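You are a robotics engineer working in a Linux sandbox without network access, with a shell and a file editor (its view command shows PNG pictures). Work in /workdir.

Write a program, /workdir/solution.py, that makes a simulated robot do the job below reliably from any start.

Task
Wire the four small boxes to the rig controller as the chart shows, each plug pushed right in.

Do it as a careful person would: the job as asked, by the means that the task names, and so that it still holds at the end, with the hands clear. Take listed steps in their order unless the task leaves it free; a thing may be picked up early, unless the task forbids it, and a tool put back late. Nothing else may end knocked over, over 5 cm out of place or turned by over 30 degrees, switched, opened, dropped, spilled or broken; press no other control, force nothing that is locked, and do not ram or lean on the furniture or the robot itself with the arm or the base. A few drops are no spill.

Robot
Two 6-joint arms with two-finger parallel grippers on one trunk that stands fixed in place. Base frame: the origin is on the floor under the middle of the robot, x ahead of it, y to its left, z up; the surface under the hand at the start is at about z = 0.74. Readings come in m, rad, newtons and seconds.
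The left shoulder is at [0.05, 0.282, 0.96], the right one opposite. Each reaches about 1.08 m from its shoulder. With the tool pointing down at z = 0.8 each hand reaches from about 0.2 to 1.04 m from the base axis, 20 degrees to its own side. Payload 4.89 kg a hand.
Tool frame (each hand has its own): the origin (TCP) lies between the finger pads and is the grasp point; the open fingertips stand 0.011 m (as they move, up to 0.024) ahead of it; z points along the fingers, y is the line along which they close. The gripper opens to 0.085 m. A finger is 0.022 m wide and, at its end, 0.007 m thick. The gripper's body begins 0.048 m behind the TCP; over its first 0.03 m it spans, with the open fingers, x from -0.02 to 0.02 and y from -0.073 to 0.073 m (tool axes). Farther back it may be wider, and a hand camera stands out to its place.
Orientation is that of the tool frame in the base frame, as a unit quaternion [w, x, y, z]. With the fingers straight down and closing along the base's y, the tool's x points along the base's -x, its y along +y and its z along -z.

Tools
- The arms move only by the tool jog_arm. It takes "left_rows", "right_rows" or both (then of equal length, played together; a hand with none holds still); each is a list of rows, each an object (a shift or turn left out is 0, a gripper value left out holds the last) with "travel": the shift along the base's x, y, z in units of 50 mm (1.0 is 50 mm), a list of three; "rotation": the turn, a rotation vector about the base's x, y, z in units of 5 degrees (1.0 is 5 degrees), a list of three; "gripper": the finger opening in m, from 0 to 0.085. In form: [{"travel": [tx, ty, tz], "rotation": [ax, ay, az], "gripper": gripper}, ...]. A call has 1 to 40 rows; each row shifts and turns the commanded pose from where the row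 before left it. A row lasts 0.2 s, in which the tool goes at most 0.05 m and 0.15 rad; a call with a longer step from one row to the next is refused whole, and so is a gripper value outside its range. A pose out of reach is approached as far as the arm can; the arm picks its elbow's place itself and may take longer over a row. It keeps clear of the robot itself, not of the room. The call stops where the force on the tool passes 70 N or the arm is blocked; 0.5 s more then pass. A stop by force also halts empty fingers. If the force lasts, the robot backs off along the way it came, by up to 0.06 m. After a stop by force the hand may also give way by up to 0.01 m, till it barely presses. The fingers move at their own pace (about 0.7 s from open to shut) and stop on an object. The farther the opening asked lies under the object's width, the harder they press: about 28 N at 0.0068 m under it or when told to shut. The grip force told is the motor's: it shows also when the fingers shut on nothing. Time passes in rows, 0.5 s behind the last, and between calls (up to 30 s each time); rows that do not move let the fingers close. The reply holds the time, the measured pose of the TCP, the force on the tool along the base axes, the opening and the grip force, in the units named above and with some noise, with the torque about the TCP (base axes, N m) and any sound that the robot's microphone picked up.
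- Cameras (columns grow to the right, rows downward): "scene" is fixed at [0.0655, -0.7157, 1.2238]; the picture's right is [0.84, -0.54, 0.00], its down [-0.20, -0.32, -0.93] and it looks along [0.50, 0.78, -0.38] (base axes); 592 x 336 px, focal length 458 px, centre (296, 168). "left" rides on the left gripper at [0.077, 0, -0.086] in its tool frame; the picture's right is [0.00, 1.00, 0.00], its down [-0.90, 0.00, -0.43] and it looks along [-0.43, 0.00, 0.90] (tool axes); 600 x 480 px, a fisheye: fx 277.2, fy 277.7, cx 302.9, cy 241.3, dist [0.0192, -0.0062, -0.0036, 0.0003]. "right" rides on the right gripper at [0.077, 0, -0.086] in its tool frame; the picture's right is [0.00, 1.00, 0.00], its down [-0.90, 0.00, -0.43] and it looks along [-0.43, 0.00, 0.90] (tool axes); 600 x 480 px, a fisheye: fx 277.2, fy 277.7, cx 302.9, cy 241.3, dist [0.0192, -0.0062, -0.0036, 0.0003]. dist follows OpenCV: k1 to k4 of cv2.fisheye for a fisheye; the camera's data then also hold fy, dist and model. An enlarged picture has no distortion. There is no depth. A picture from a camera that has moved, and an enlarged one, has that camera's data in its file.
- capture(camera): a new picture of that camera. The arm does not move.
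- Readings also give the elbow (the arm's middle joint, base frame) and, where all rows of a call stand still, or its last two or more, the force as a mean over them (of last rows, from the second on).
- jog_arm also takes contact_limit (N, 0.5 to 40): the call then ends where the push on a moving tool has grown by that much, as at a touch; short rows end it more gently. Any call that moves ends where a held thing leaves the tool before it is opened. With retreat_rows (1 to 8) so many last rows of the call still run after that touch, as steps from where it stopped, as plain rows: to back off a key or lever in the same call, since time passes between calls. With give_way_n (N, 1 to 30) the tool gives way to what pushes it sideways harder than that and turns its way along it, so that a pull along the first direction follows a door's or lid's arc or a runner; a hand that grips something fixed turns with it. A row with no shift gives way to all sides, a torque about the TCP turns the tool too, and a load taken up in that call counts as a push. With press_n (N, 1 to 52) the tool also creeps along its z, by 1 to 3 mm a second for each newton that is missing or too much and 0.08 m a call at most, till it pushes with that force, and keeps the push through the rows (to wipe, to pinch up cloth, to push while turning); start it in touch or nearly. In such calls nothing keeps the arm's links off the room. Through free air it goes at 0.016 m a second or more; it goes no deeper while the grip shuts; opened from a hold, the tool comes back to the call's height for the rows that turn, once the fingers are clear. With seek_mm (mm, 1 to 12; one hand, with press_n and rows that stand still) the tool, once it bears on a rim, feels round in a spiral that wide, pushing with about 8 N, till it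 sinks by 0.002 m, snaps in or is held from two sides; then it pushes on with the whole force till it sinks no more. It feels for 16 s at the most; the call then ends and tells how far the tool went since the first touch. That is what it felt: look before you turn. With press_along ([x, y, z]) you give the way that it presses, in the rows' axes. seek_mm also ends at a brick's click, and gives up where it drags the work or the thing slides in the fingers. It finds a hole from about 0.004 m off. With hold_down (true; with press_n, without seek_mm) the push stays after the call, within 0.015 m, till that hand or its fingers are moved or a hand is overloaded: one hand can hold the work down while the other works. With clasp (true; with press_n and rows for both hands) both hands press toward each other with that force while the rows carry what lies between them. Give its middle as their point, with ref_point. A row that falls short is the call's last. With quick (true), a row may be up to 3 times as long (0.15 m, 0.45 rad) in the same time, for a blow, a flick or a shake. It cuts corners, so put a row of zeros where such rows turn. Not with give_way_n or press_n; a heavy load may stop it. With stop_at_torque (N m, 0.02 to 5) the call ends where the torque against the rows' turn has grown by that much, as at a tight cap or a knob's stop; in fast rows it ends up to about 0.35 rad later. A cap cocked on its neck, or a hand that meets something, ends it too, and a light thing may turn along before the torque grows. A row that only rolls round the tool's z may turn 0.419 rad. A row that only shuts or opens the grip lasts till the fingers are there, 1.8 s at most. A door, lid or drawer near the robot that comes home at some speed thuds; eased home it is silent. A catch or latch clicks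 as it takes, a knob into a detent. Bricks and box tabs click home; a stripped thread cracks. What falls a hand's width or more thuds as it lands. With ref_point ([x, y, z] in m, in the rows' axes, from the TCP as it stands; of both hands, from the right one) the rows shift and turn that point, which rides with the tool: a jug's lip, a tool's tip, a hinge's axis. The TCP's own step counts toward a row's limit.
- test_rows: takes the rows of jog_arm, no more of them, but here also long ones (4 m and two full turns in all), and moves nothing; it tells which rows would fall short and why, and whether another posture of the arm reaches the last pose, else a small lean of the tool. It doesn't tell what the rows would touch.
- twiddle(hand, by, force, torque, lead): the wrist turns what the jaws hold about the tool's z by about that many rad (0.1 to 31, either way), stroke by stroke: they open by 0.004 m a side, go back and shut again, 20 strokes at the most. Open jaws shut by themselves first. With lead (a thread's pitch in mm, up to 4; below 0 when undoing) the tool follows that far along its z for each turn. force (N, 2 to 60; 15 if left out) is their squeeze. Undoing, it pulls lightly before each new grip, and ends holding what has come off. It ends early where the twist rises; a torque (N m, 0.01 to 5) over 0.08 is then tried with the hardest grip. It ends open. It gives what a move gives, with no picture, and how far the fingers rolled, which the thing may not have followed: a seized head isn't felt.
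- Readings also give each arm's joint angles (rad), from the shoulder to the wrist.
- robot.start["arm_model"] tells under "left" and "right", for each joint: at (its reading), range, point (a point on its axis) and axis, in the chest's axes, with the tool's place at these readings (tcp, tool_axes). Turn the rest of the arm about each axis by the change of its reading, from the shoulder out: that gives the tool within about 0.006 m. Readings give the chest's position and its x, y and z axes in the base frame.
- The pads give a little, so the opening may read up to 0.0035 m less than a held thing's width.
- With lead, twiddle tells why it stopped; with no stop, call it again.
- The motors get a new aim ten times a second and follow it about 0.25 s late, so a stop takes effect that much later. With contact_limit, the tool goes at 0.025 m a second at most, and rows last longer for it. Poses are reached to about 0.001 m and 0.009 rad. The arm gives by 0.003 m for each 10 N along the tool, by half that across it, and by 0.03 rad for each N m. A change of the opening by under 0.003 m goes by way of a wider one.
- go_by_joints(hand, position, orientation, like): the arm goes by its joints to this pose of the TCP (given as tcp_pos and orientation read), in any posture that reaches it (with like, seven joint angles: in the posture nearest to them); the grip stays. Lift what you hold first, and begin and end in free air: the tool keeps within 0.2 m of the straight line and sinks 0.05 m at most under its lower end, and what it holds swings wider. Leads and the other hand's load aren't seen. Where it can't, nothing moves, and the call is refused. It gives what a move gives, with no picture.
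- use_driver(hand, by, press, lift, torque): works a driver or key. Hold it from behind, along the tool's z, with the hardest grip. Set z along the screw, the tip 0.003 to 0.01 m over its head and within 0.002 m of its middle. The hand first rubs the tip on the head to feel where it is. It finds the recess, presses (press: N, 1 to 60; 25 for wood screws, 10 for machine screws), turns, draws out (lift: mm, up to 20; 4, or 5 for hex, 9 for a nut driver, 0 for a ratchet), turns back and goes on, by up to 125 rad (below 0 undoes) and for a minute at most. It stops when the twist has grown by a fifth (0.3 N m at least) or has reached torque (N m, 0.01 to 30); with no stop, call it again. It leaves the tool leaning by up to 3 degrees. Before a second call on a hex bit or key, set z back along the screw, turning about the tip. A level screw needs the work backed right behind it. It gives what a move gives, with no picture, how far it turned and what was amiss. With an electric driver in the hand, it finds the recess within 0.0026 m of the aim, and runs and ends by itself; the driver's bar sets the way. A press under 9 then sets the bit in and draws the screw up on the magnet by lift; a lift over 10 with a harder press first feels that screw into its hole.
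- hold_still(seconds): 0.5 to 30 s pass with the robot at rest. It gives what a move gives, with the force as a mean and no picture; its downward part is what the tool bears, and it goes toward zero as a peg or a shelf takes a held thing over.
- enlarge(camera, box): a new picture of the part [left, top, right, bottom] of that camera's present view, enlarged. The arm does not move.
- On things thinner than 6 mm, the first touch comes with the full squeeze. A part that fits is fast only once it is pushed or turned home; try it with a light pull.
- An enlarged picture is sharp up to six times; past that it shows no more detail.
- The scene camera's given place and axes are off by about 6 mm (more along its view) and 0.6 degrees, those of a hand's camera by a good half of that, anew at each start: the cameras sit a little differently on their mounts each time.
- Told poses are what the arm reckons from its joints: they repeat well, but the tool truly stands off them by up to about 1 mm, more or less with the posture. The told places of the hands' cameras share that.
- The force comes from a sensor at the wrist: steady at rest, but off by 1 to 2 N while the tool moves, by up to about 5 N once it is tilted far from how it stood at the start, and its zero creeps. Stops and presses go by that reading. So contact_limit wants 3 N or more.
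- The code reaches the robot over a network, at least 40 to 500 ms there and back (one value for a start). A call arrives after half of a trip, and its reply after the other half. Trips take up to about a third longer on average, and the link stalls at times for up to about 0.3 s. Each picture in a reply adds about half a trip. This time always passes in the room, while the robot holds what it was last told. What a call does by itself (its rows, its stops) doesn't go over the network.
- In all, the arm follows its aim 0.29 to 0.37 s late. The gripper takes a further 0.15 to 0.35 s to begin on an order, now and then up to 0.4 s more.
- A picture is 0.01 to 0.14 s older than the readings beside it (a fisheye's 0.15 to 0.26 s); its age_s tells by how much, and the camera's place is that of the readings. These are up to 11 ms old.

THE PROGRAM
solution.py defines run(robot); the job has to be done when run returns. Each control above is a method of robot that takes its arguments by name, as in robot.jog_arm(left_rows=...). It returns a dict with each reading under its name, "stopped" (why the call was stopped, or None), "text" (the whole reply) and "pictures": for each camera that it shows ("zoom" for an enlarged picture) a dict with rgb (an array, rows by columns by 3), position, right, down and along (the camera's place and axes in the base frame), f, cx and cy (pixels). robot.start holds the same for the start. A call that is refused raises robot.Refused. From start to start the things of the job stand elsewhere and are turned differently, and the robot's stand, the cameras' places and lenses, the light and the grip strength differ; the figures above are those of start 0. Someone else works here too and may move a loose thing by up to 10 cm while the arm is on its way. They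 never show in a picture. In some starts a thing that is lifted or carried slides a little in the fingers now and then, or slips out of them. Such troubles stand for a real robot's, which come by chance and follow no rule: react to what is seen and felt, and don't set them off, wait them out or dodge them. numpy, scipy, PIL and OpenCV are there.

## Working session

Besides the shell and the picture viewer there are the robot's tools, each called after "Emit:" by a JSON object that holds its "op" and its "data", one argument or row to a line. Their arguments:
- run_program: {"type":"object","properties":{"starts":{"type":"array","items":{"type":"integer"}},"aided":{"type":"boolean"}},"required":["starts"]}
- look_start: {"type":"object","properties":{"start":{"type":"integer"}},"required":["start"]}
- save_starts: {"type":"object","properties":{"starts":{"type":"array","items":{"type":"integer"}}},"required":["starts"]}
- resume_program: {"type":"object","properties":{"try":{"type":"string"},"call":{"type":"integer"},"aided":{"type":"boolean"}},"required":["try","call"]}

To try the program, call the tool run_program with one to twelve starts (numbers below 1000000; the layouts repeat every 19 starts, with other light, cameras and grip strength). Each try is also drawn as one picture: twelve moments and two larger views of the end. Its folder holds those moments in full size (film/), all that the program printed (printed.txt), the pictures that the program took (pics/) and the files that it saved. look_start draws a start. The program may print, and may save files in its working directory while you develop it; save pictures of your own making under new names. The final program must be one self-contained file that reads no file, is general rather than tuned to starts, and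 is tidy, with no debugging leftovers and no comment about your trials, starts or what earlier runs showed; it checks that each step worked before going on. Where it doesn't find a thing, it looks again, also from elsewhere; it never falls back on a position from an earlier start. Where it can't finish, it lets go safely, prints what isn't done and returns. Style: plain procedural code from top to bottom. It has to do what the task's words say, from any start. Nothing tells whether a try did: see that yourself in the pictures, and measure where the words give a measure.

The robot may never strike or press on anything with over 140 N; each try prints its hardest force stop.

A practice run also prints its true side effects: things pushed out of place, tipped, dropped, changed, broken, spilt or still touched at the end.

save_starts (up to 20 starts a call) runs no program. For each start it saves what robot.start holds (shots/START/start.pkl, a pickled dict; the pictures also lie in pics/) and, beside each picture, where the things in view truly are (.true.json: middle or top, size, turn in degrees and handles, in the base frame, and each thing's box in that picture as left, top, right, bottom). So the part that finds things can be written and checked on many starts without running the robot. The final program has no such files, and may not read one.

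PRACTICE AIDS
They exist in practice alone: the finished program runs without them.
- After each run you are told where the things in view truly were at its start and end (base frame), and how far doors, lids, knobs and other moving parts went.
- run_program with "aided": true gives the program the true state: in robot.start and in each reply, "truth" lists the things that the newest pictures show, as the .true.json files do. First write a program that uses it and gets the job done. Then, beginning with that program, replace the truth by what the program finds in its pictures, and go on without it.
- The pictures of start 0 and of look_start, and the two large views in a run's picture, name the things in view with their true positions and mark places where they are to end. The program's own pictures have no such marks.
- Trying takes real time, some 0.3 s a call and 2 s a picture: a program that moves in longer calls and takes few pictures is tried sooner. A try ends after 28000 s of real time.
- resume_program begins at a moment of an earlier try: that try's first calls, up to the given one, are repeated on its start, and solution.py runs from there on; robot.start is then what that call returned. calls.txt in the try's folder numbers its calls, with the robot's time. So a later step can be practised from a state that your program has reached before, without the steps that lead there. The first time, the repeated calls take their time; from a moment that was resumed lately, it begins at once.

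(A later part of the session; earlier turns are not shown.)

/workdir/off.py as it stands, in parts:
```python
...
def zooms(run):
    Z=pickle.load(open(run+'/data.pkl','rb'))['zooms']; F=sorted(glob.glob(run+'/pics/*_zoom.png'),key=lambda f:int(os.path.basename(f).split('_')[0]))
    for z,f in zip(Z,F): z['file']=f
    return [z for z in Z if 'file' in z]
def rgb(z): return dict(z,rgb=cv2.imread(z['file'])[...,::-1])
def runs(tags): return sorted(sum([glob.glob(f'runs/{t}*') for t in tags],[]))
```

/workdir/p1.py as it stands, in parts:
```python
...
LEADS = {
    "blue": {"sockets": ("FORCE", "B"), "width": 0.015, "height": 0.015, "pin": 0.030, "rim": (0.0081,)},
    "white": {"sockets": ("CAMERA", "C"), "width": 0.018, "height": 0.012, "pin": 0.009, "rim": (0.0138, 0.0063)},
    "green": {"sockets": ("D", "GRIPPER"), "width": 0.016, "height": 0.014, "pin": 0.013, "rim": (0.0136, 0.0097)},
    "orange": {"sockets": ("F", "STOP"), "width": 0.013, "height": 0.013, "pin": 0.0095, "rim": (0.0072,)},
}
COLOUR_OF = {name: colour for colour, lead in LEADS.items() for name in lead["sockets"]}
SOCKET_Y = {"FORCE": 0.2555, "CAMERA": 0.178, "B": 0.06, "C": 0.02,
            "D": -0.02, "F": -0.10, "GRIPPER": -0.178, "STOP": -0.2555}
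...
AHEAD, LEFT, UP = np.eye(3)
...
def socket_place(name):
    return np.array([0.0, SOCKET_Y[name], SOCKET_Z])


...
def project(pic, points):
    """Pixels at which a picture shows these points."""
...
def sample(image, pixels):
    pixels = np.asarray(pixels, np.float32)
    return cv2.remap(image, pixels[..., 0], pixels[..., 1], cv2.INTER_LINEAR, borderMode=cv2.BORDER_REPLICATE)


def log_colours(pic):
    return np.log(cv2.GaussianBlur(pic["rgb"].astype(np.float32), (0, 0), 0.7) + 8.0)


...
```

```bash
cd /workdir && cat p5.py dbg.py; cat sm.sh off.py
```

```text
# ---------------------------------------------------------------- handling a plug

def fit_plug(pic, colour, place, turns):
    """The place near this one at which a plug's outline best matches a close picture, how well it matches,
    and whether another lead shows where the fingers would come down."""
    lead, step, axes = LEADS[colour], 0.0005, turned(place[3])
    pic = dict(pic, position=(pic["position"] - place[:3]) @ axes, axes=axes.T @ pic["axes"])
    ground = plane(*[np.arange(-100, 101) * step] * 2, 0.0)
    scores = colour_scores(sample(log_colours(pic), project(pic, ground)), step, ground[..., 0] < 0.01)
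    ways = np.array([way for way in product((-1, 0, 1), repeat=3) if any(way)])
    corners = ways[ways.all(axis=1)] * (np.array([BODY, lead["width"], lead["height"]]) / 2 - 0.003)
    surface = (corners[:, None] + 0.003 * ways / np.linalg.norm(ways, axis=1)[:, None]).reshape(-1, 3)
    disc = cv2.getStructuringElement(cv2.MORPH_ELLIPSE, (11, 11))
    matches = []
    for turn in turns:
        points = surface @ turned(turn).T
        flat = at_height(points[:, :2], pic["position"], points[:, 2], 0.0) / step + 60
        body = np.zeros((121, 121), np.float32)
        cv2.fillConvexPoly(body, cv2.convexHull(np.int32(flat[:, ::-1] * 16)), 1.0, shift=4)
        inside, outside = body - cv2.erode(body, disc), cv2.dilate(body, disc) - body
        model = inside / inside.sum() - outside / outside.sum()
        matches.append(cv2.matchTemplate(np.float32(scores[colour]), model, cv2.TM_CCORR))
    best, row, col = np.unravel_index(np.argmax(matches), np.shape(matches))
    shift = ground[row + 60, col + 60]
    along, across, _ = np.moveaxis((ground - shift) @ turned(turns[best]), -1, 0)
    fingers = (abs(along + GRIP_BACK + 0.003) < 0.014) & (abs(across) < lead["width"] / 2 + FINGER_PLAY + 0.008)
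    cluttered = max(scores[other][fingers].mean() for other in LEADS if other != colour) > 0.01
    return (*(place[:3] + axes @ shift), place[3] + turns[best]), matches[best][row, col], cluttered


def is_holding(hand, colour):
    return abs(reading(hand, "opening") - LEADS[colour]["width"]) < 0.0035


def let_go(hand, colour):
    """Open a little and draw the fingers back, away from the rig."""
    log("      before-open", tool_pose(hand)[0])  #DBG
    jog(hand, [{"gripper": LEADS[colour]["width"] + 0.008}])
    log("      after-open", tool_pose(hand)[0], reading(hand, "force"))  #DBG
    here, axes = tool_pose(hand)
    move(hand, [(here + axes @ [0.005, 0.0, -0.004], axes), (here + axes @ [0.005, 0.0, -0.06], axes)], step=0.015)


def reaches(hand, place, tilt):
    goal, axes = grip_position(place, tilt, 0.0) - 0.004 * AHEAD, tool_axes(place[3], tilt)
    rows = rows_through(hand, [(goal - 0.06 * axes[:, 2], axes), (goal, axes)], step=0.1)
    return "short" not in hand.robot.test_rows(**{f"{hand.name}_rows": rows})["text"]


def take(hand, colour, place, tries):
    """Grip a plug, leaning differently at each try. Gives the plug's middle in the tool's frame and the tool's tilt,
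    or None with the hand empty."""
    tilts = list(islice((tilt for tilt in clear_tilts(place) if reaches(hand, place, tilt)), 1 + tries % 3))
    log("   TILTS", np.degrees(tilts), quiet=tilts[:1] == clear_tilts(place)[:1] != [])  #DBG
    if not tilts:
        return None
    width, tilt = LEADS[colour]["width"], tilts[-1]
    if not travel(hand, grip_position(place, tilt, 0.06), tool_axes(place[3], tilt), width + 2 * FINGER_PLAY):
        return None
    pic = zoom(hand, place[:3], 170)
    found, match, cluttered = fit_plug(pic, colour, place, np.radians(np.arange(-16, 17)))
    tag(colour=colour, place=place, found=found); log("   hover", colour, found, "match", match, "clutter", cluttered, "tilt", np.degrees(tilt)); err("hover", colour, found)  #DBG
    if match < 0.4 or np.linalg.norm(np.subtract(found, place)[:2]) > 0.012:
        return None
    goal, axes = grip_position(found, tilt, 0.005 if cluttered else 0.001), tool_axes(found[3], tilt)
    move(hand, [(goal - 0.055 * axes[:, 2], axes)])
    if not move(hand, [(goal, axes)], step=0.005, contact_limit=5):
        here = tool_pose(hand)[0]
        if np.linalg.norm(here - goal) > 0.005:
            move(hand, [(here - 0.06 * axes[:, 2], axes)], step=0.015)
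            return None
        move(hand, [(here + 0.001 * UP, axes)])
    jog(hand, [{"gripper": 0.0}])
    log("      shut", tool_pose(hand)[0], reading(hand, "opening"), reading(hand, "grasp_force"), reading(hand, "force"))  #DBG
    if abs(reading(hand, "opening") - width) > 0.001:
        let_go(hand, colour)
        return None
    here, axes = tool_pose(hand)
    return (found[:3] - here) @ axes * [1, 0, 1], tilt


def carry(hand, grip, place):
    """Lift the plug over the other leads and bring it down at a place; stop if it is lost or its cable pulls."""
    middle, tilt = grip
    here, axes = tool_pose(hand)
    next_axes = tool_axes(place[3], tilt)
    goal = place[:3] - next_axes @ middle
    height = max(0.066 - (axes @ middle)[2], here[2])
    stops = [(here + axes[:, 2] * (height - here[2]) / axes[2, 2], axes), (np.r_[goal[:2], height], next_axes)]
    return move(hand, stops + [(goal, next_axes)], step=0.02, contact_limit=6)


def lay_down(hand, colour, grip, spots):
    """Lay the plug at the first of these spots that it can be brought to, and let go."""
    for spot in spots:
        if not is_holding(hand, colour):
            break
        carry(hand, grip, spot)
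        here, axes = tool_pose(hand)
        if is_lying(here + axes @ grip[0]):
            break
    let_go(hand, colour)


def draw_out(hand, colour):
    """Pull the held plug straight back until its pin is clear of the rig."""
    here, axes = tool_pose(hand)
    clear = min(here[0], -BODY - LEADS[colour]["pin"] - 0.005)
    move(hand, [(np.r_[clear, here[1:]], axes)], step=0.005, contact_limit=40)


def press_home(hand, force):
    """Press the held plug into the socket that it has entered, then ease off; tell whether it snapped."""
    ahead = hand.frame[:, 0].tolist()
    return any(["snap" in jog(hand, [{}] * rows, press_n=push, press_along=ahead)["text"] for rows, push in ((14, force), (7, 3))])


def push_in(hand, name, grip):
    """Bring the held plug to its socket, feel it in and press it; tell whether it snapped or went all the way."""
    middle, tilt = grip
    pin, axes = LEADS[COLOUR_OF[name]]["pin"], tool_axes(0.0, tilt)
    x, y, z, yaw = home_place(name)
    home = (x, y, z) - axes @ middle
    if tilt not in clear_tilts(home_place(name)) or not carry(hand, grip, (x - pin - 0.012, y, z, yaw)):
        return False
    zoom(hand, tool_pose(hand)[0] + axes @ middle + 0.01 * AHEAD, 170); tag(colour=COLOUR_OF[name], stage="pre", name=name, grip=grip); err("held", COLOUR_OF[name], (*(tool_pose(hand)[0] + axes @ middle), 0.0))  #DBG
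    move(hand, [(home - (pin + 0.003) * AHEAD, axes)], step=0.005, contact_limit=5)
    if not is_holding(hand, COLOUR_OF[name]):
        return False
    snapped = "snap" in jog(hand, [{}] * 3, press_n=20, seek_mm=5, press_along=hand.frame[:, 0].tolist())["text"]
    log("      short", (home - tool_pose(hand)[0]) * 1000)  #DBG
    if snapped or home[0] - tool_pose(hand)[0][0] < pin - 0.004:
        snapped |= press_home(hand, min(reading(hand, "grasp_force"), 35) if snapped else 35)
        log("      short", (home - tool_pose(hand)[0]) * 1000)  #DBG
    return snapped or abs(home[0] - tool_pose(hand)[0][0]) < 0.002


def seen_gap(hand, name):
    """How far the plug in a socket stands off the rig, by its rear edge as seen from straight above;
    None if no plug shows there."""
    colour, step = COLOUR_OF[name], 0.00025
    travel(hand, [0.042, SOCKET_Y[name], 0.165], tool_axes(0.0))
    pic = zoom(hand, [-BODY, SOCKET_Y[name], SOCKET_Z], 140)
    along, across = np.arange(-0.09, 0.0, step), np.arange(-0.04, 0.04, step)
    ground = plane(along, SOCKET_Y[name] + across, SOCKET_Z + 0.002)
    score = colour_scores(sample(log_colours(pic), project(pic, ground)), step, ground[..., 0] < -0.01)[colour]
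    shoulders = score[:, (abs(across) > 0.0045) & (abs(across) < LEADS[colour]["width"] / 2)].mean(axis=1)
    gaps = -BODY - along + 0.0005
    rise = np.correlate(shoulders, np.repeat([-1, 1], 24) / 24, "same")
    rise[(gaps < -0.003) | (gaps > LEADS[colour]["pin"] - 0.002)] = 0.0
    tag(colour=colour, place=home_place(name)); log("   gap", name, np.r_[gaps[rise.argmax()] * 1000, 0], "match", rise.max()); err("home", colour, home_place(name))  #DBG
    return gaps[rise.argmax()] if rise.max() > 0.45 else None


def note_socket(hand, name, filled, most):
    """Note whether a socket holds its plug, and with it the gap, up to a limit, that shows with the plug right in."""
    gap = seen_gap(hand, name)
    if gap is None:
        filled.pop(name, None)
    else:
        filled[name] = min(gap, most)


def make_move(hand, leads, under, step, history, filled):
    """Take a plug to its socket or to a spot on the table. One that won't go in is laid down for a fresh grip."""
    colour, end, place = step
    name, start = LEADS[colour]["sockets"][end], leads[colour].ends[end]
    grip = take(hand, colour, start, sum(earlier[:2] == step[:2] for earlier in history))
    if grip is None:
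        return
    if is_lying(place):
        if not is_lying(start):
            draw_out(hand, colour)
        lay_down(hand, colour, grip, [place, start] if is_lying(start) else [place])
    elif push_in(hand, name, grip):
        let_go(hand, colour)
    else:
        draw_out(hand, colour)
        aside = best_move(leads, under, laying_moves(leads[colour], end, history, hand.origin), history)
        lay_down(hand, colour, grip, [aside[2], start] if aside else [start])
    if not (is_lying(start) and is_lying(place)):
        note_socket(hand, name, filled, 0.0)


# ---------------------------------------------------------------- the job

def hand_for(hands, colour):
    """The hand on a lead's side of the rig, with the other one out of its way."""
    hand, other = hands if SOCKET_Y[LEADS[colour]["sockets"][0]] > 0 else hands[::-1]
    park(other)
    return hand


def check_sockets(hands, filled, tries):
    """Look at each plug closely and press home any that has crept out. Gives the sockets that weren't in order."""
    amiss = []
    for colour, lead in LEADS.items():
        hand = hand_for(hands, colour)
        for name in lead["sockets"]:
            gap = seen_gap(hand, name)
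            if gap is None or name not in filled or gap > filled[name] + 0.0007:
                amiss.append(name)
                log("RESEAT", name)  #DBG
                if gap is not None and take(hand, colour, (-BODY / 2 - gap, *home_place(name)[1:]), tries):
                    press_home(hand, 35)
                    let_go(hand, colour)
                    note_socket(hand, name, filled, 0.001)
                elif gap is None:
                    filled.pop(name, None)
    return amiss


def wire(hands, filled):
    """Move plugs until all eight are seen to be right in. Gives the sockets for which that isn't so."""
    hand, history, checks = hands[1], [], 0
    while checks < 5:
        leads, under = survey(hand, filled)
        choices = plugging_moves(leads)
        if choices and len(history) < 40:
            for lead, end in product(leads.values(), (0, 1)):
                choices += laying_moves(lead, end, history, hand.origin)
            step = best_move(leads, under, choices, history)
            log("MOVE", step[0], step[1], step[2] if is_lying(step[2]) else "in")  #DBG
            hand = hand_for(hands, step[0])
            make_move(hand, leads, under, step, history, filled)
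            history.append(step)
        else:
            amiss = check_sockets(hands, filled, checks)
            hand, checks = hands[1], checks + 1
            if not amiss:
                break
    return amiss


def run(robot):
    hands, filled = [new_hand(robot, "left", 1), new_hand(robot, "right", -1)], {}
    try:
        if not find_rig(hands):
            print("Not done: the rig wasn't found, so nothing is wired.")
        elif amiss := wire(hands, filled):
            print("Not done: no plug is seen to be right in at", ", ".join(amiss))
        else:
            print("Done: all eight plugs are right in.")
    except robot.Refused as refusal:
        print(f"Not done: a call was refused ({refusal}). Still empty:", [name for name in SOCKET_Y if name not in filled])
        for hand in hands:
            jog(hand, [{"gripper": min(reading(hand, "opening") + 0.008, 0.085)}])
    for hand in hands:
        park(hand)


import pickle, time
LOG = open("log.txt", "w")
DATA = {"zooms": [], "surveys": 0}
def log(*a, quiet=False):
    if not quiet:
        print(*[np.round(np.asarray(x, float), 4).tolist() if isinstance(x, (np.ndarray, float, np.floating, tuple)) else x for x in a], file=LOG, flush=True)
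def note(hand, options):
    r = hand.reply
    extra = [l[:110] for l in r["text"].split("\n") if not l.startswith(("left", "right", "chest", "t:", "stops so far"))]
    if extra or "press_n" in options:
        log("      jog", r["t"], tool_pose(hand)[0], "F", reading(hand, "force"), reading(hand, "opening"), extra)
def true_plugs(hand, reply):
    out = []
    for x in reply.get("truth", []):
        if "plug" in x["name"]:
            c = x["name"].split()[0]; yaw = np.radians(x["yaw"] + 90)
            p = (np.array(x["centre"]) + np.r_[heading(yaw), 0] * (0.005 - LEADS[c]["pin"] / 2) - hand.origin) @ hand.frame
            out.append((c, np.r_[p, wrapped(yaw)], x["tilt"], x["foot_top_z"]))
    return out
def keep(hand, reply):
    import sys
    pic = placed(hand, reply["pictures"]["zoom"])
    who = sys._getframe(2).f_code.co_name
    DATA["zooms"].append(dict({k: v for k, v in pic.items() if k != "rgb"}, truth=true_plugs(hand, reply), who=who, hand=hand.name, tcp=tool_pose(hand)[0], t=hand.reply["t"]))
    pickle.dump(DATA, open("data.pkl", "wb"))
def tag(**k):
    DATA["zooms"][-1].update(k); pickle.dump(DATA, open("data.pkl", "wb"))
def err(label, colour, place):
    T = [t for t in DATA["zooms"][-1]["truth"] if t[0] == colour]
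    if T:
        t = min(T, key=lambda t: np.linalg.norm(t[1][:3] - np.array(place[:3])))
        log("      true-" + label, np.round((t[1][:3] - np.array(place[:3])) @ turned(place[3]) * 1000, 1), round(float(np.degrees(wrapped(t[1][3] - place[3]))), 1), "tilt", t[2], "thick", round((t[3][1] - t[3][0]) * 1000))
def draw(hand, tiles, maps, leads):
    ground = plane(*[corner + MAP_STEP * np.arange(n) for corner, n in zip(MAP_CORNER, MAP_SHAPE)], MAP_Z)
    im = np.hstack([sample(t["rgb"], project(t, g)) for t, g in zip(tiles, np.split(ground, 2, axis=1))])[..., ::-1].copy()
    sc = np.clip(sum(maps[c][..., None] * np.array(k) for c, k in zip(LEADS, [(200, 60, 0), (150, 150, 150), (0, 150, 0), (0, 90, 200)])), 0, 255).astype(np.uint8)
    for lead in leads.values():
        if lead:
            flat = at_height(lead.line[:, :2], tiles[0]["position"], lead.line[:, 2], MAP_Z)
            cv2.polylines(sc, [np.int32((flat - MAP_CORNER)[:, ::-1] / MAP_STEP)], False, (0, 255, 255), 1)
    cv2.imwrite("s%02d.jpg" % DATA["surveys"], np.vstack([im[::-1, ::-1], sc[::-1, ::-1]]))
    log("survey", DATA["surveys"], hand.reply["t"], " ".join("?" if l is None else l.colour[0] + str([("in" if not is_lying(e) else (round(e[0] * 1000), round(e[1] * 1000), round(np.degrees(e[3])))) for e in l.ends]).replace(" ", "") + ("L%d" if l.seen else "UNSEEN%d") % (1000 * np.linalg.norm(np.diff(l.line[PLUG_POINTS:-PLUG_POINTS, :3], axis=0), axis=1).sum()) for l in map(leads.get, LEADS)))
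    DATA["surveys"] += 1
# sm.sh NNN starts... : one compact line per try
n=$1; shift
for s in "$@"; do echo -n "== $s:"; python summ.py runs/${n}_start$s | sed -e 's/b\[.*o\[[^]]*\]\(L[0-9]*\)\?/&~/' | awk -F'~' '{u=($1 ~ /UNSEEN|\?/)?$1:""; printf "%s%s |", u, (NF>1?$2:$0)}' | sed -e 's/ [bwgo]>[bwgo][-+]1//g' -e 's/ snap//g' -e 's/ gap-\?0\.\(0\|25\|5\)\b//g' -e 's/ o1[2-8]\.[0-9]//g' -e "s/JOGF [^']*'went[^|]*short\([1-9]\)/s\1/g" -e 's/ => / /g' -e 's/\([0-9]\.[0-9]\)[0-9][0-9]\+/\1/g'; echo; done
import os,pickle,time,sys,glob
src=''.join(open('/workdir/'+p).read() for p in ('p1.py','dbg.py','p2.py','p3.py','p4.py','p5.py'))
os.chdir('/workdir/v'); exec(src); LOG=sys.stdout; os.chdir('/workdir')
def zooms(run):
    Z=pickle.load(open(run+'/data.pkl','rb'))['zooms']; F=sorted(glob.glob(run+'/pics/*_zoom.png'),key=lambda f:int(os.path.basename(f).split('_')[0]))
    for z,f in zip(Z,F): z['file']=f
    return [z for z in Z if 'file' in z]
def rgb(z): return dict(z,rgb=cv2.imread(z['file'])[...,::-1])
def runs(tags): return sorted(sum([glob.glob(f'runs/{t}*') for t in tags],[]))
```

```bash
cd /workdir && cat > t_sock.py <<'EOF'
exec(open('off.py').read())
import sys
def find2(pic,name):
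    rim, step, reach = LEADS[COLOUR_OF[name]]["rim"], 0.00015, 100
    half = int((max(rim) / 2 + 0.0015) / step)
    across, height = np.meshgrid(*[np.arange(-half - reach, half + reach + 1) * step] * 2)
    pixels = project(pic, socket_place(name) + across[..., None] * LEFT + height[..., None] * UP)
    seen = sample(log_colours(pic).mean(2), pixels)
    col_=sample(pic['rgb'],pixels)
    across, height = across[reach:-reach, reach:-reach], height[reach:-reach, reach:-reach]
    if len(rim) == 1:
        out = np.hypot(across, height) - rim[0] / 2
    else:
        out = np.maximum(abs(across) - rim[0] / 2, abs(height) - rim[1] / 2)
    matches = []
    for panel in (0.0, 0.4, 1.0):
        model = cv2.GaussianBlur(np.float32(np.where(abs(out) < 0.0003, 1.0, panel * (out > 0))), (0, 0), 1.2)
        matches.append(cv2.matchTemplate(seen, model, cv2.TM_CCOEFF_NORMED, mask=np.float32(abs(out) < 0.0014)))
    match = np.nan_to_num(matches, posinf=0.0, neginf=0.0).max(axis=0)
    row, col = np.unravel_index(match.argmax(), match.shape)
    m2=match.copy(); m2[max(row-15,0):row+15,max(col-15,0):col+15]=0
    return match[row,col], m2.max(), (row-reach)*0.15,(col-reach)*0.15, col_, (row+half,col+half)
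def names_for(side):
    names = ("FORCE", "CAMERA", "B") if side > 0 else ("STOP", "GRIPPER", "F")
    return [n for y in (0.25,0.16,0.14,0.10,0.07) for n in names if abs(SOCKET_Y[n]-side*y)<0.14]
if __name__=="__main__":
  for run in runs(sys.argv[1:]):
    Z=[z for z in zooms(run) if z['who']=='measure_rig']
    for h,side in (('left',1),('right',-1)):
        zs=[z for z in Z if z['hand']==h]; ns=names_for(side)
        out=[find2(rgb(z),n) for z,n in zip(zs,ns)]
        print(run[5:],h,' '.join('%s:%.2f%s'%(n[:2],o[0],'' if o[0]>0.7 else '(%.2f %.0f,%.0f)'%o[1:4]) for n,o in zip(ns,out)))
EOF
python t_sock.py 014
```

```text
014_start1001 left FO:0.92 CA:0.98 FO:0.45(0.40 -13,15) CA:0.98 B:0.37(0.35 -9,0) FO:0.91 CA:0.98 B:0.90 CA:0.98 B:0.90 CA:0.97 B:0.91
014_start1001 right ST:0.97 GR:0.90 ST:0.37(0.37 1,-4) GR:0.90 F:0.93 ST:0.94 GR:0.94 F:0.94 GR:0.91 F:0.88 GR:0.92 F:0.90
014_start1002 left FO:0.92 CA:0.94 FO:0.40(0.38 -10,7) CA:0.97 B:0.33(0.33 9,-11) FO:0.92 CA:0.96 B:0.77 CA:0.97 B:0.83 CA:0.96 B:0.76
014_start1002 right ST:0.98 GR:0.84 ST:0.39(0.37 7,6) GR:0.90 F:0.91 ST:0.98 GR:0.93 F:0.95 GR:0.95 F:0.95 GR:0.89 F:0.90
014_start1003 left FO:0.94 CA:0.94 FO:0.43(0.35 10,-0) CA:0.97 B:0.54(0.41 -6,-15) FO:0.89 CA:0.90 B:0.87 CA:0.96 B:0.93 CA:0.93 B:0.92
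014_start1003 right ST:0.98 GR:0.87 ST:0.38(0.37 -9,-10) GR:0.87 F:0.89 ST:0.99 GR:0.92 F:0.91 GR:0.87 F:0.89 GR:0.88 F:0.89
014_start1004 left FO:0.85 CA:0.90 FO:0.31(0.31 -12,14) CA:0.94 B:0.33(0.33 2,-4) FO:0.50(0.35 15,7) CA:0.87 B:0.69(0.37 -8,-2) CA:0.56(0.50 -10,15) B:0.72 CA:0.51(0.49 -10,15) B:0.71
014_start1004 right ST:0.98 GR:0.86 ST:0.34(0.33 -9,-0) GR:0.86 F:0.90 ST:0.99 GR:0.83 F:0.88 GR:0.85 F:0.88 GR:0.84 F:0.89
014_start1005 left FO:0.92 CA:0.98 FO:0.38(0.37 5,7) CA:0.98 B:0.34(0.33 -7,2) FO:0.92 CA:0.99 B:0.84 CA:0.98 B:0.88 CA:0.98 B:0.89
014_start1005 right ST:0.98 GR:0.86 ST:0.40(0.37 8,5) GR:0.94 F:0.92 ST:0.98 GR:0.96 F:0.93 GR:0.97 F:0.94 GR:0.95 F:0.92
014_start1006 left FO:0.90 CA:0.98 FO:0.33(0.32 -13,1) CA:0.98 B:0.44(0.33 -14,14) FO:0.90 CA:0.96 B:0.90 CA:0.98 B:0.94 CA:0.97 B:0.89
014_start1006 right ST:0.98 GR:0.86 ST:0.42(0.40 -3,-14) GR:0.94 F:0.90 ST:0.97 GR:0.98 F:0.94 GR:0.96 F:0.96 GR:0.95 F:0.92
014_start1007 left FO:0.91 CA:0.97 FO:0.51(0.44 -9,8) CA:0.99 B:0.38(0.36 -15,-2) FO:0.90 CA:0.98 B:0.91 CA:0.98 B:0.92 CA:0.98 B:0.91
014_start1007 right ST:0.98 GR:0.89 ST:0.36(0.35 -10,4) GR:0.87 F:0.82 ST:0.99 GR:0.82 F:0.87 GR:0.88 F:0.89 GR:0.89 F:0.89
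014_start1008 left FO:0.89 CA:0.95 FO:0.32(0.32 12,9) CA:0.96 B:0.34(0.34 -9,0) FO:0.84 CA:0.89 B:0.68(0.35 -6,-3) CA:0.88 B:0.72 CA:0.89 B:0.71
014_start1008 right ST:0.94 GR:0.94 ST:0.38(0.38 -9,1) GR:0.95 F:0.91 ST:0.93 GR:0.91 F:0.86 GR:0.92 F:0.95 GR:0.90 F:0.95
014_start1009 left FO:0.95 CA:0.97 FO:0.40(0.40 -4,4) CA:0.96 B:0.34(0.33 -8,1) FO:0.93 CA:0.97 B:0.90 CA:0.96 B:0.89 CA:0.95 B:0.90
014_start1009 right ST:0.98 GR:0.90 ST:0.37(0.35 -3,-9) GR:0.90 F:0.91 ST:0.97 GR:0.84 F:0.87 GR:0.90 F:0.83 GR:0.88 F:0.82
014_start1010 left FO:0.95 CA:0.96 FO:0.32(0.32 0,11) CA:0.98 B:0.51(0.39 4,-13) FO:0.93 CA:0.98 B:0.91 CA:0.97 B:0.90 CA:0.96 B:0.88
014_start1010 right ST:0.97 GR:0.86 ST:0.36(0.35 -6,-8) GR:0.86 F:0.76 ST:0.96 GR:0.81 F:0.70 GR:0.85 F:0.72 GR:0.87 F:0.78
014_start1011 left FO:0.91 CA:0.98 FO:0.39(0.35 10,-12) CA:0.95 B:0.56(0.55 -2,-13) FO:0.89 CA:0.94 B:0.83 CA:0.51(0.50 7,7) B:0.40(0.38 -11,-10) CA:0.90 B:0.74
014_start1011 right ST:0.98 GR:0.84 ST:0.46(0.36 -12,-13) GR:0.86 F:0.90 ST:0.95 GR:0.78 F:0.86 GR:0.84 F:0.86 GR:0.87 F:0.86
014_start1012 left FO:0.91 CA:0.98 FO:0.31(0.31 -14,6) CA:0.48(0.44 8,-1) B:0.37(0.35 7,15) FO:0.90 CA:0.98 B:0.88 CA:0.71 B:0.84 CA:0.51(0.46 8,5) B:0.61(0.39 -15,6)
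014_start1012 right ST:0.96 GR:0.85 ST:0.35(0.34 -4,-10) GR:0.85 F:0.86 ST:0.94 GR:0.78 F:0.73 GR:0.81 F:0.68(0.43 -9,3) GR:0.82 F:0.76
```

```bash
cd /workdir && cat > t_sock2.py <<'EOF'
import sys
argv=sys.argv; sys.argv=['x']
exec(open('t_sock.py').read().split('if __name__')[0])
rows=[]
for run in ['runs/014_start1004','runs/014_start1011','runs/014_start1012','runs/014_start1005']:
    Z=[z for z in zooms(run) if z['who']=='measure_rig' and z['hand']=='left']
    ims=[]
    for z,n in zip(Z,names_for(1)):
        im=cv2.resize(cv2.imread(z['file']),(240,240),interpolation=cv2.INTER_AREA)
        o=find2(rgb(z),n)
        cv2.putText(im,'%s %.2f'%(n[:2],o[0]),(3,15),0,0.5,(0,255,255),1)
        ims.append(im)
    rows+= [np.hstack(ims[:6]),np.hstack(ims[6:12])]
cv2.imwrite('v/socks.jpg',np.vstack(rows[:6]))
EOF
python t_sock2.py
```

```text
(no output)
```

View /workdir/v/socks.jpg

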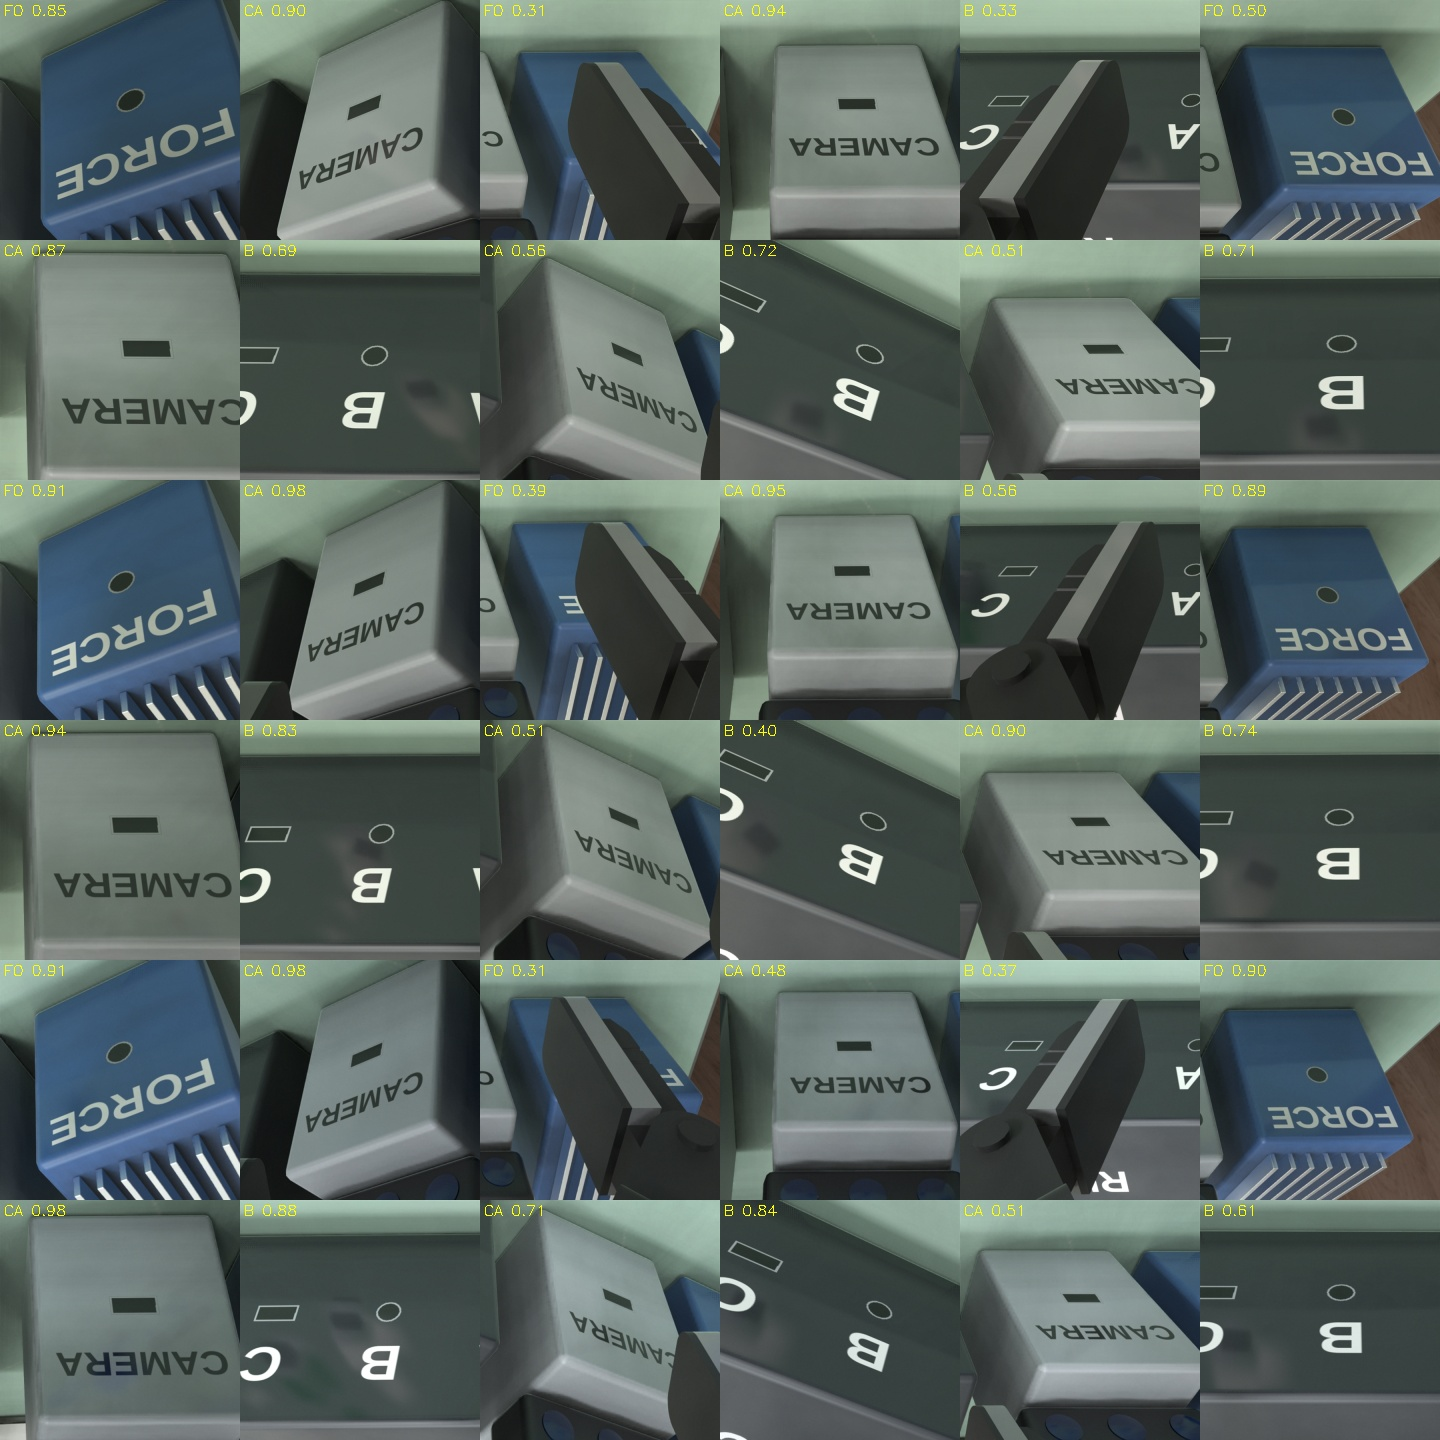

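```bash
cd /workdir && for r in runs/009* runs/012* runs/014*; do echo -n "${r#runs/} "; grep -E "^(rough|rig)" $r/log.txt | sed -e 's/\(\.[0-9]\)[0-9]\+,/\1,/g' | tr '\n' ' ' | cut -c1-260; echo; done | grep -v '^$'
```

```text
009_start1 rough [0.5, 0.0, 0.0, 0.73] rig left 10 [-3.4, 5.0, -0.0, -0.8, 4.4, 1.8, -8.2, 0.3, 2.4, 0.8711] [0.4, 2.0747] rig right 11 [-4.5, 5.1, 0.1, 0.9, 0.2, 3.2, -1.9, 0.1, 1.3, 1.4924] [0.3, 1.751] 
009_start10 rough [0.5, 0.0, 0.0, 0.4839] rig left 9 [-4.2, -3.6, -0.3, -5.3, -4.1, -3.2, 5.1, 3.0, 2.0, 4.7421] [0.3, 2.3794] rig right 11 [-5.6, -2.2, -0.1, -0.4, 3.6, -0.1, -4.2, 0.7, 0.8, 3.9739] [0.3, 1.1967] 
009_start11 rough [0.5, -0.0, -0.0, 0.5845] rig left 10 [-4.8, 3.1, 0.1, 4.1, -1.2, 3.8, 4.2, -3.3, 5.0, 5.3404] [0.4, 2.1325] rig right 11 [-3.0, 2.3, 0.5, 2.4, -1.4, 1.6, 2.2, -0.3, -2.1, -1.7386] [0.4, 1.0422] 
009_start12 rough [0.5, 0.1, -0.0, 0.6127] rig left 10 [-4.3, 0.8, 0.6, 3.6, -3.5, 0.4, -0.0, -0.1, 1.6, 0.7036] [0.2, 1.4123] rig right 11 [-3.2, 3.3, -0.8, 6.6, -0.1, -0.1, -1.9, 0.0, 2.2, -3.1625] [0.3, 1.6084] 
009_start13 rough [0.5, 0.0, 0.0, 0.695] rig left 10 [-5.6, 6.1, -0.8, -7.4, 1.9, 1.7, -5.6, 0.0, 2.7, 5.0275] [0.3, 1.8321] rig right 11 [-3.3, 6.0, -0.0, -2.9, -2.5, 3.1, 4.4, -7.5, -2.3, 1.2784] [0.3, 1.8998] 
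009_start2 rough [0.6, 0.0, -0.0, 0.6126] rig left 10 [-3.2, 0.7, -0.4, 8.3, -0.4, -2.5, 2.9, 0.7, 1.9, 4.7802] [0.4, 1.6123] rig right 11 [-3.5, 2.3, -0.4, 11.7, 1.2, -1.4, -4.5, -0.6, -0.2, -4.8904] [0.3, 1.2226] 
009_start3 rough [0.5, 0.0, 0.0, 0.6713] rig left 10 [-2.7, 3.2, -0.4, -1.5, -2.8, 2.5, 1.3, 1.7, 0.5, -0.0818] [0.4, 2.308] rig right 11 [-1.3, 3.8, 0.1, -0.4, -2.1, 0.6, -0.9, -1.2, -0.5, -0.1077] [0.2, 1.2526] 
009_start5 rough [0.4, 0.0, 0.0, 0.6109] rig left 10 [-7.3, 1.2, -0.3, -3.2, 0.5, -1.6, 3.1, -1.2, 1.6, 3.6753] [0.3, 1.1989] rig right 11 [-7.7, -1.1, 0.3, 0.4, 2.8, 0.7, -2.1, -0.1, 1.5, -4.491] [0.3, 2.7435] 
009_start6 rough [0.4, 0.0, -0.0, 0.4575] rig left 10 [-1.9, -1.5, -0.4, 5.0, -0.8, 1.9, -0.0, -4.7, 2.1, 4.784] [0.4, 1.2092] rig right 11 [-3.3, -1.6, 0.2, 5.2, -0.8, -0.9, -3.7, 1.4, -0.1, -2.0007] [0.2, 0.9452] 
009_start7 rough [0.5, -0.0, 0.0, 0.6545] rig left 10 [-7.1, -2.5, 0.1, -2.4, -1.0, -0.2, -0.1, -0.2, 5.3, 3.875] [0.4, 2.1226] rig right 11 [-6.8, -3.0, -0.1, -4.9, -1.3, -0.9, 2.0, 2.8, 2.8, 2.0629] [0.4, 1.4336] 
009_start8 rough [0.5, -0.0, 0.0, 0.6333] rig left 10 [-6.3, 3.6, -0.1, -5.5, -1.1, -1.8, 2.7, 0.2, 1.5, -0.7667] [0.3, 1.3993] rig right 11 [-3.6, 4.5, -0.2, -5.2, -1.1, 4.4, 2.0, -1.5, 1.7, -2.5844] [0.4, 1.1064] 
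009_start9 rough [0.6, 0.0, 0.0, 0.6675] rig left 10 [-3.9, 3.2, 0.1, -6.6, -1.5, 2.1, 0.4, -1.1, -0.8, -1.6887] [0.3, 1.5104] rig right 11 [-2.4, 3.1, 0.1, -4.2, -2.6, 0.7, 5.0, 0.1, 1.3, 0.6418] [0.3, 1.8372] 
012_start38 rough [0.5, 0.0, -0.0, 0.6331] rig left 10 [-1.5, -3.8, 0.4, 5.5, 0.2, -1.3, 1.3, -3.1, 2.1, 3.9226] [0.4, 1.4081] rig right 11 [-3.2, -3.9, 0.8, 5.8, 2.1, -3.2, -9.5, -2.6, -0.3, 1.9486] [0.5, 2.3904] 
012_start42 rough [0.5, 0.0, 0.0, 0.5598] rig left 10 [-2.9, 1.6, -0.0, -1.3, 1.0, 1.6, -3.8, 0.8, 0.0, -1.0153] [0.2, 1.623] rig right 11 [-1.0, 0.2, 0.1, 0.1, 0.7, -0.4, -9.3, 2.5, 1.2, -2.1087] [0.3, 2.339] 
012_start43 rough [0.4, 0.0, -0.0, 0.5525] rig left 10 [-7.0, 3.8, 0.1, 0.8, 1.7, 0.9, -0.0, -1.0, 0.6, 3.6234] [0.2, 1.2025] rig right 11 [-5.6, 2.1, 1.2, 5.2, 1.4, 3.3, -8.1, 4.3, 2.4, -5.6059] [0.5, 2.0262] 
012_start44 rough [0.4, 0.0, -0.0, 0.4667] rig left 9 [-6.5, -1.4, -0.8, 4.3, -1.6, -1.5, 8.3, 0.2, 1.6, -0.8565] [0.3, 2.0756] rig right 11 [-8.1, -0.5, -0.4, 7.2, 0.8, -2.1, -0.2, 0.9, 3.8, -6.9458] [0.4, 1.7364] 
012_start49 rough [0.5, -0.0, -0.0, 0.5968] rig left 10 [-2.3, -1.0, -0.1, 5.3, -0.5, 0.9, -0.3, 2.2, -0.9, -7.2569] [0.4, 1.8142] rig right 11 [-2.0, -0.4, -0.6, 5.4, -1.5, -1.7, -6.3, 1.3, 1.6, -3.3199] [0.3, 2.1317] 
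012_start50 rough [0.5, 0.1, 0.0, 0.3634] rig left 10 [1.1, -4.3, 0.4, -1.5, 4.5, -0.1, -4.6, 0.2, 2.1, 2.2325] [0.3, 1.1584] rig right 11 [-1.9, -5.3, -0.7, 5.4, -1.2, -3.0, -2.1, -0.4, -0.4, 4.75] [0.3, 1.1875] 
012_start51 rough [0.5, 0.0, 0.0, 0.5638] rig left 10 [-3.3, 3.1, 0.3, -4.7, -0.0, 3.2, -2.9, -1.3, -0.6, 0.3231] [0.3, 1.3099] rig right 11 [-3.5, 1.7, -0.0, -1.6, 0.5, -1.2, -1.4, 1.2, 3.4, -3.1761] [0.3, 1.0963] 
012_start52 rough [0.6, -0.0, 0.0, 0.656] rig left 10 [-5.1, -1.3, 0.1, 0.8, -2.5, 0.5, 3.1, -2.3, 2.9, 1.3495] [0.4, 1.3204] rig right 11 [-6.0, 0.1, 0.1, 1.9, 0.9, -2.4, -0.7, 3.2, 0.7, -4.2563] [0.3, 1.0897] 
012_start53 rough [0.5, 0.0, -0.0, 0.6426] rig left 10 [-2.4, 1.2, -0.5, 2.4, -2.3, 3.0, 0.3, -2.3, 1.3, -1.5972] [0.3, 1.1428] rig right 11 [-2.8, 1.0, -0.0, 4.1, 2.0, 1.4, -10.3, 3.8, 1.3, -2.612] [0.3, 2.587] 
012_start54 rough [0.5, 0.0, 0.0, 0.6694] rig left 10 [-10.3, -0.7, -0.1, -12.1, 0.7, -1.6, 2.1, -0.5, 1.3, 7.1747] [0.2, 1.7937] rig right 11 [-9.0, -1.7, -0.2, -8.2, 4.4, -3.6, 2.4, 1.2, 2.9, -1.3354] [0.4, 1.5042] 
012_start55 rough [0.5, 0.0, 0.0, 0.4883] rig left 10 [-5.3, 0.6, 0.8, 0.4, -0.6, -2.5, 2.3, 0.4, 0.7, 2.2861] [0.2, 0.9365] rig right 11 [-7.0, 1.6, 1.0, 0.5, 6.0, 3.3, -7.7, -4.6, -1.0, -3.2442] [0.3, 1.9384] 
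012_start56 rough [0.5, 0.0, 0.0, 0.7824] rig left 10 [-0.3, -4.6, -1.0, -2.6, -1.9, -2.7, 3.2, 0.6, 0.7, 1.7129] [0.2, 0.8204] rig right 11 [-0.9, -1.6, 0.5, 2.0, -0.6, -0.7, -4.0, 0.2, 0.8, 0.0223] [0.2, 1.1992] 
014_start1001 rough [0.5, 0.0, -0.0, 0.6218] rig left 10 [-6.3, 1.6, -1.4, 8.1, 2.9, 3.5, -0.1, -1.2, 1.5, 0.4101] [0.5, 2.0437] rig right 11 [-7.3, 0.8, -0.8, 11.4, 0.8, 1.3, -2.5, 3.3, 3.1, -2.1969] [0.4, 1.6084] 
014_start1002 rough [0.6, -0.0, 0.0, 0.5777] rig left 10 [-4.4, 1.0, 0.9, -6.7, -5.3, 2.1, 3.2, -1.6, 1.4, -1.7922] [0.3, 1.3834] rig right 11 [-3.7, 1.3, -0.1, -5.3, 0.7, -2.7, -2.2, -0.7, -0.1, 1.9432] [0.4, 1.5739] 
014_start1003 rough [0.5, 0.0, -0.0, 0.5451] rig left 10 [-3.5, 1.6, 0.9, 5.1, 3.8, -0.4, -11.5, -2.5, 1.3, 1.9095] [0.3, 2.8857] rig right 11 [-4.2, -1.2, -0.3, 6.8, -3.1, -1.3, -1.6, 1.7, 4.1, -7.2684] [0.3, 1.993] 
014_start1004 rough [0.5, 0.0, 0.0, 0.6362] rig left 6 [-7.6, 4.7, -1.0, 0.0, -2.9, -0.8, 9.0, 1.6, 0.9, 1.4458] [0.4, 2.2564] rig right 11 [-7.9, 4.2, 0.3, 0.0, 2.9, 0.2, -0.0, -1.1, 1.0, -1.9826] [0.2, 1.6097] 
014_start1005 rough [0.5, 0.0, 0.0, 0.7219] rig left 10 [-3.8, -3.6, -0.2, -0.5, -1.5, -1.4, 0.2, -0.0, 1.4, -1.2066] [0.3, 1.3008] rig right 11 [-5.8, -3.2, -1.1, 0.8, 2.4, -2.7, -1.5, 2.8, 2.6, -0.9755] [0.4, 1.9238] 
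014_start1006 rough [0.5, 0.0, -0.0, 0.6475] rig left 10 [-4.3, -2.6, -0.3, 3.5, 0.6, 2.3, 1.0, 3.8, 2.5, -2.642] [0.5, 2.3302] rig right 11 [-3.9, -1.0, -0.0, 1.7, 0.1, -3.4, -4.2, 3.0, 0.9, 2.592] [0.2, 1.1746] 
014_start1007 rough [0.5, 0.0, -0.0, 0.6361] rig left 10 [-7.8, 0.4, -0.4, 3.6, 4.2, 4.2, -0.4, -0.3, 1.3, 0.968] [0.2, 1.0666] rig right 11 [-9.0, 0.6, -0.0, 6.2, 2.0, -1.4, -0.0, 2.3, 2.4, -0.2124] [0.2, 1.4617] 
014_start1008 rough [0.5, 0.0, -0.0, 0.7207] rig left 9 [-3.6, 1.0, 0.4, 2.3, -5.3, -2.5, 7.7, 1.0, 1.1, 1.6046] [0.4, 1.9271] rig right 11 [-5.5, 0.4, 0.0, 6.6, 3.4, 0.1, -6.9, 1.3, 1.1, -0.5331] [0.4, 1.7487] 
014_start1009 rough [0.6, 0.0, 0.0, 0.7559] rig left 10 [-1.3, 1.8, -0.5, -5.2, -0.5, -0.9, -1.9, -1.8, -0.5, -1.2141] [0.5, 1.6875] rig right 11 [-2.2, 2.7, 0.3, -2.3, -4.6, -1.1, 6.2, -3.7, -0.0, -4.0978] [0.4, 2.1667] 
014_start1010 rough [0.5, 0.0, 0.0, 0.5947] rig left 10 [-5.2, -0.8, -0.2, -7.3, 1.2, -1.7, -2.1, 3.6, 2.7, -0.4568] [0.4, 1.5444] rig right 11 [-5.9, 0.7, -0.3, -5.4, -2.2, 1.9, 5.6, -3.9, 2.5, 4.8139] [0.4, 1.4153] 
014_start1011 rough [0.5, 0.0, -0.0, 0.6356] rig left 8 [-7.7, 0.3, -0.6, 3.1, -1.2, -3.9, 0.0, 2.2, -0.0, 4.5411] [0.3, 1.1353] rig right 11 [-7.8, -1.7, -0.2, 6.3, 0.0, -1.0, -0.0, 2.3, 3.9, -5.4892] [0.2, 1.412] 
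014_start1012 rough [0.4, 0.0, 0.0, 0.5097] rig left 7 [-8.7, 6.5, -1.7, -0.7, 0.2, 0.9, -4.3, -1.7, 3.0, 5.1951] [0.4, 1.5285] rig right 10 [-7.5, 8.7, 0.1, 0.0, -0.7, 2.8, 6.2, -3.1, 0.5, -1.9973] [0.4, 1.5621] 
```

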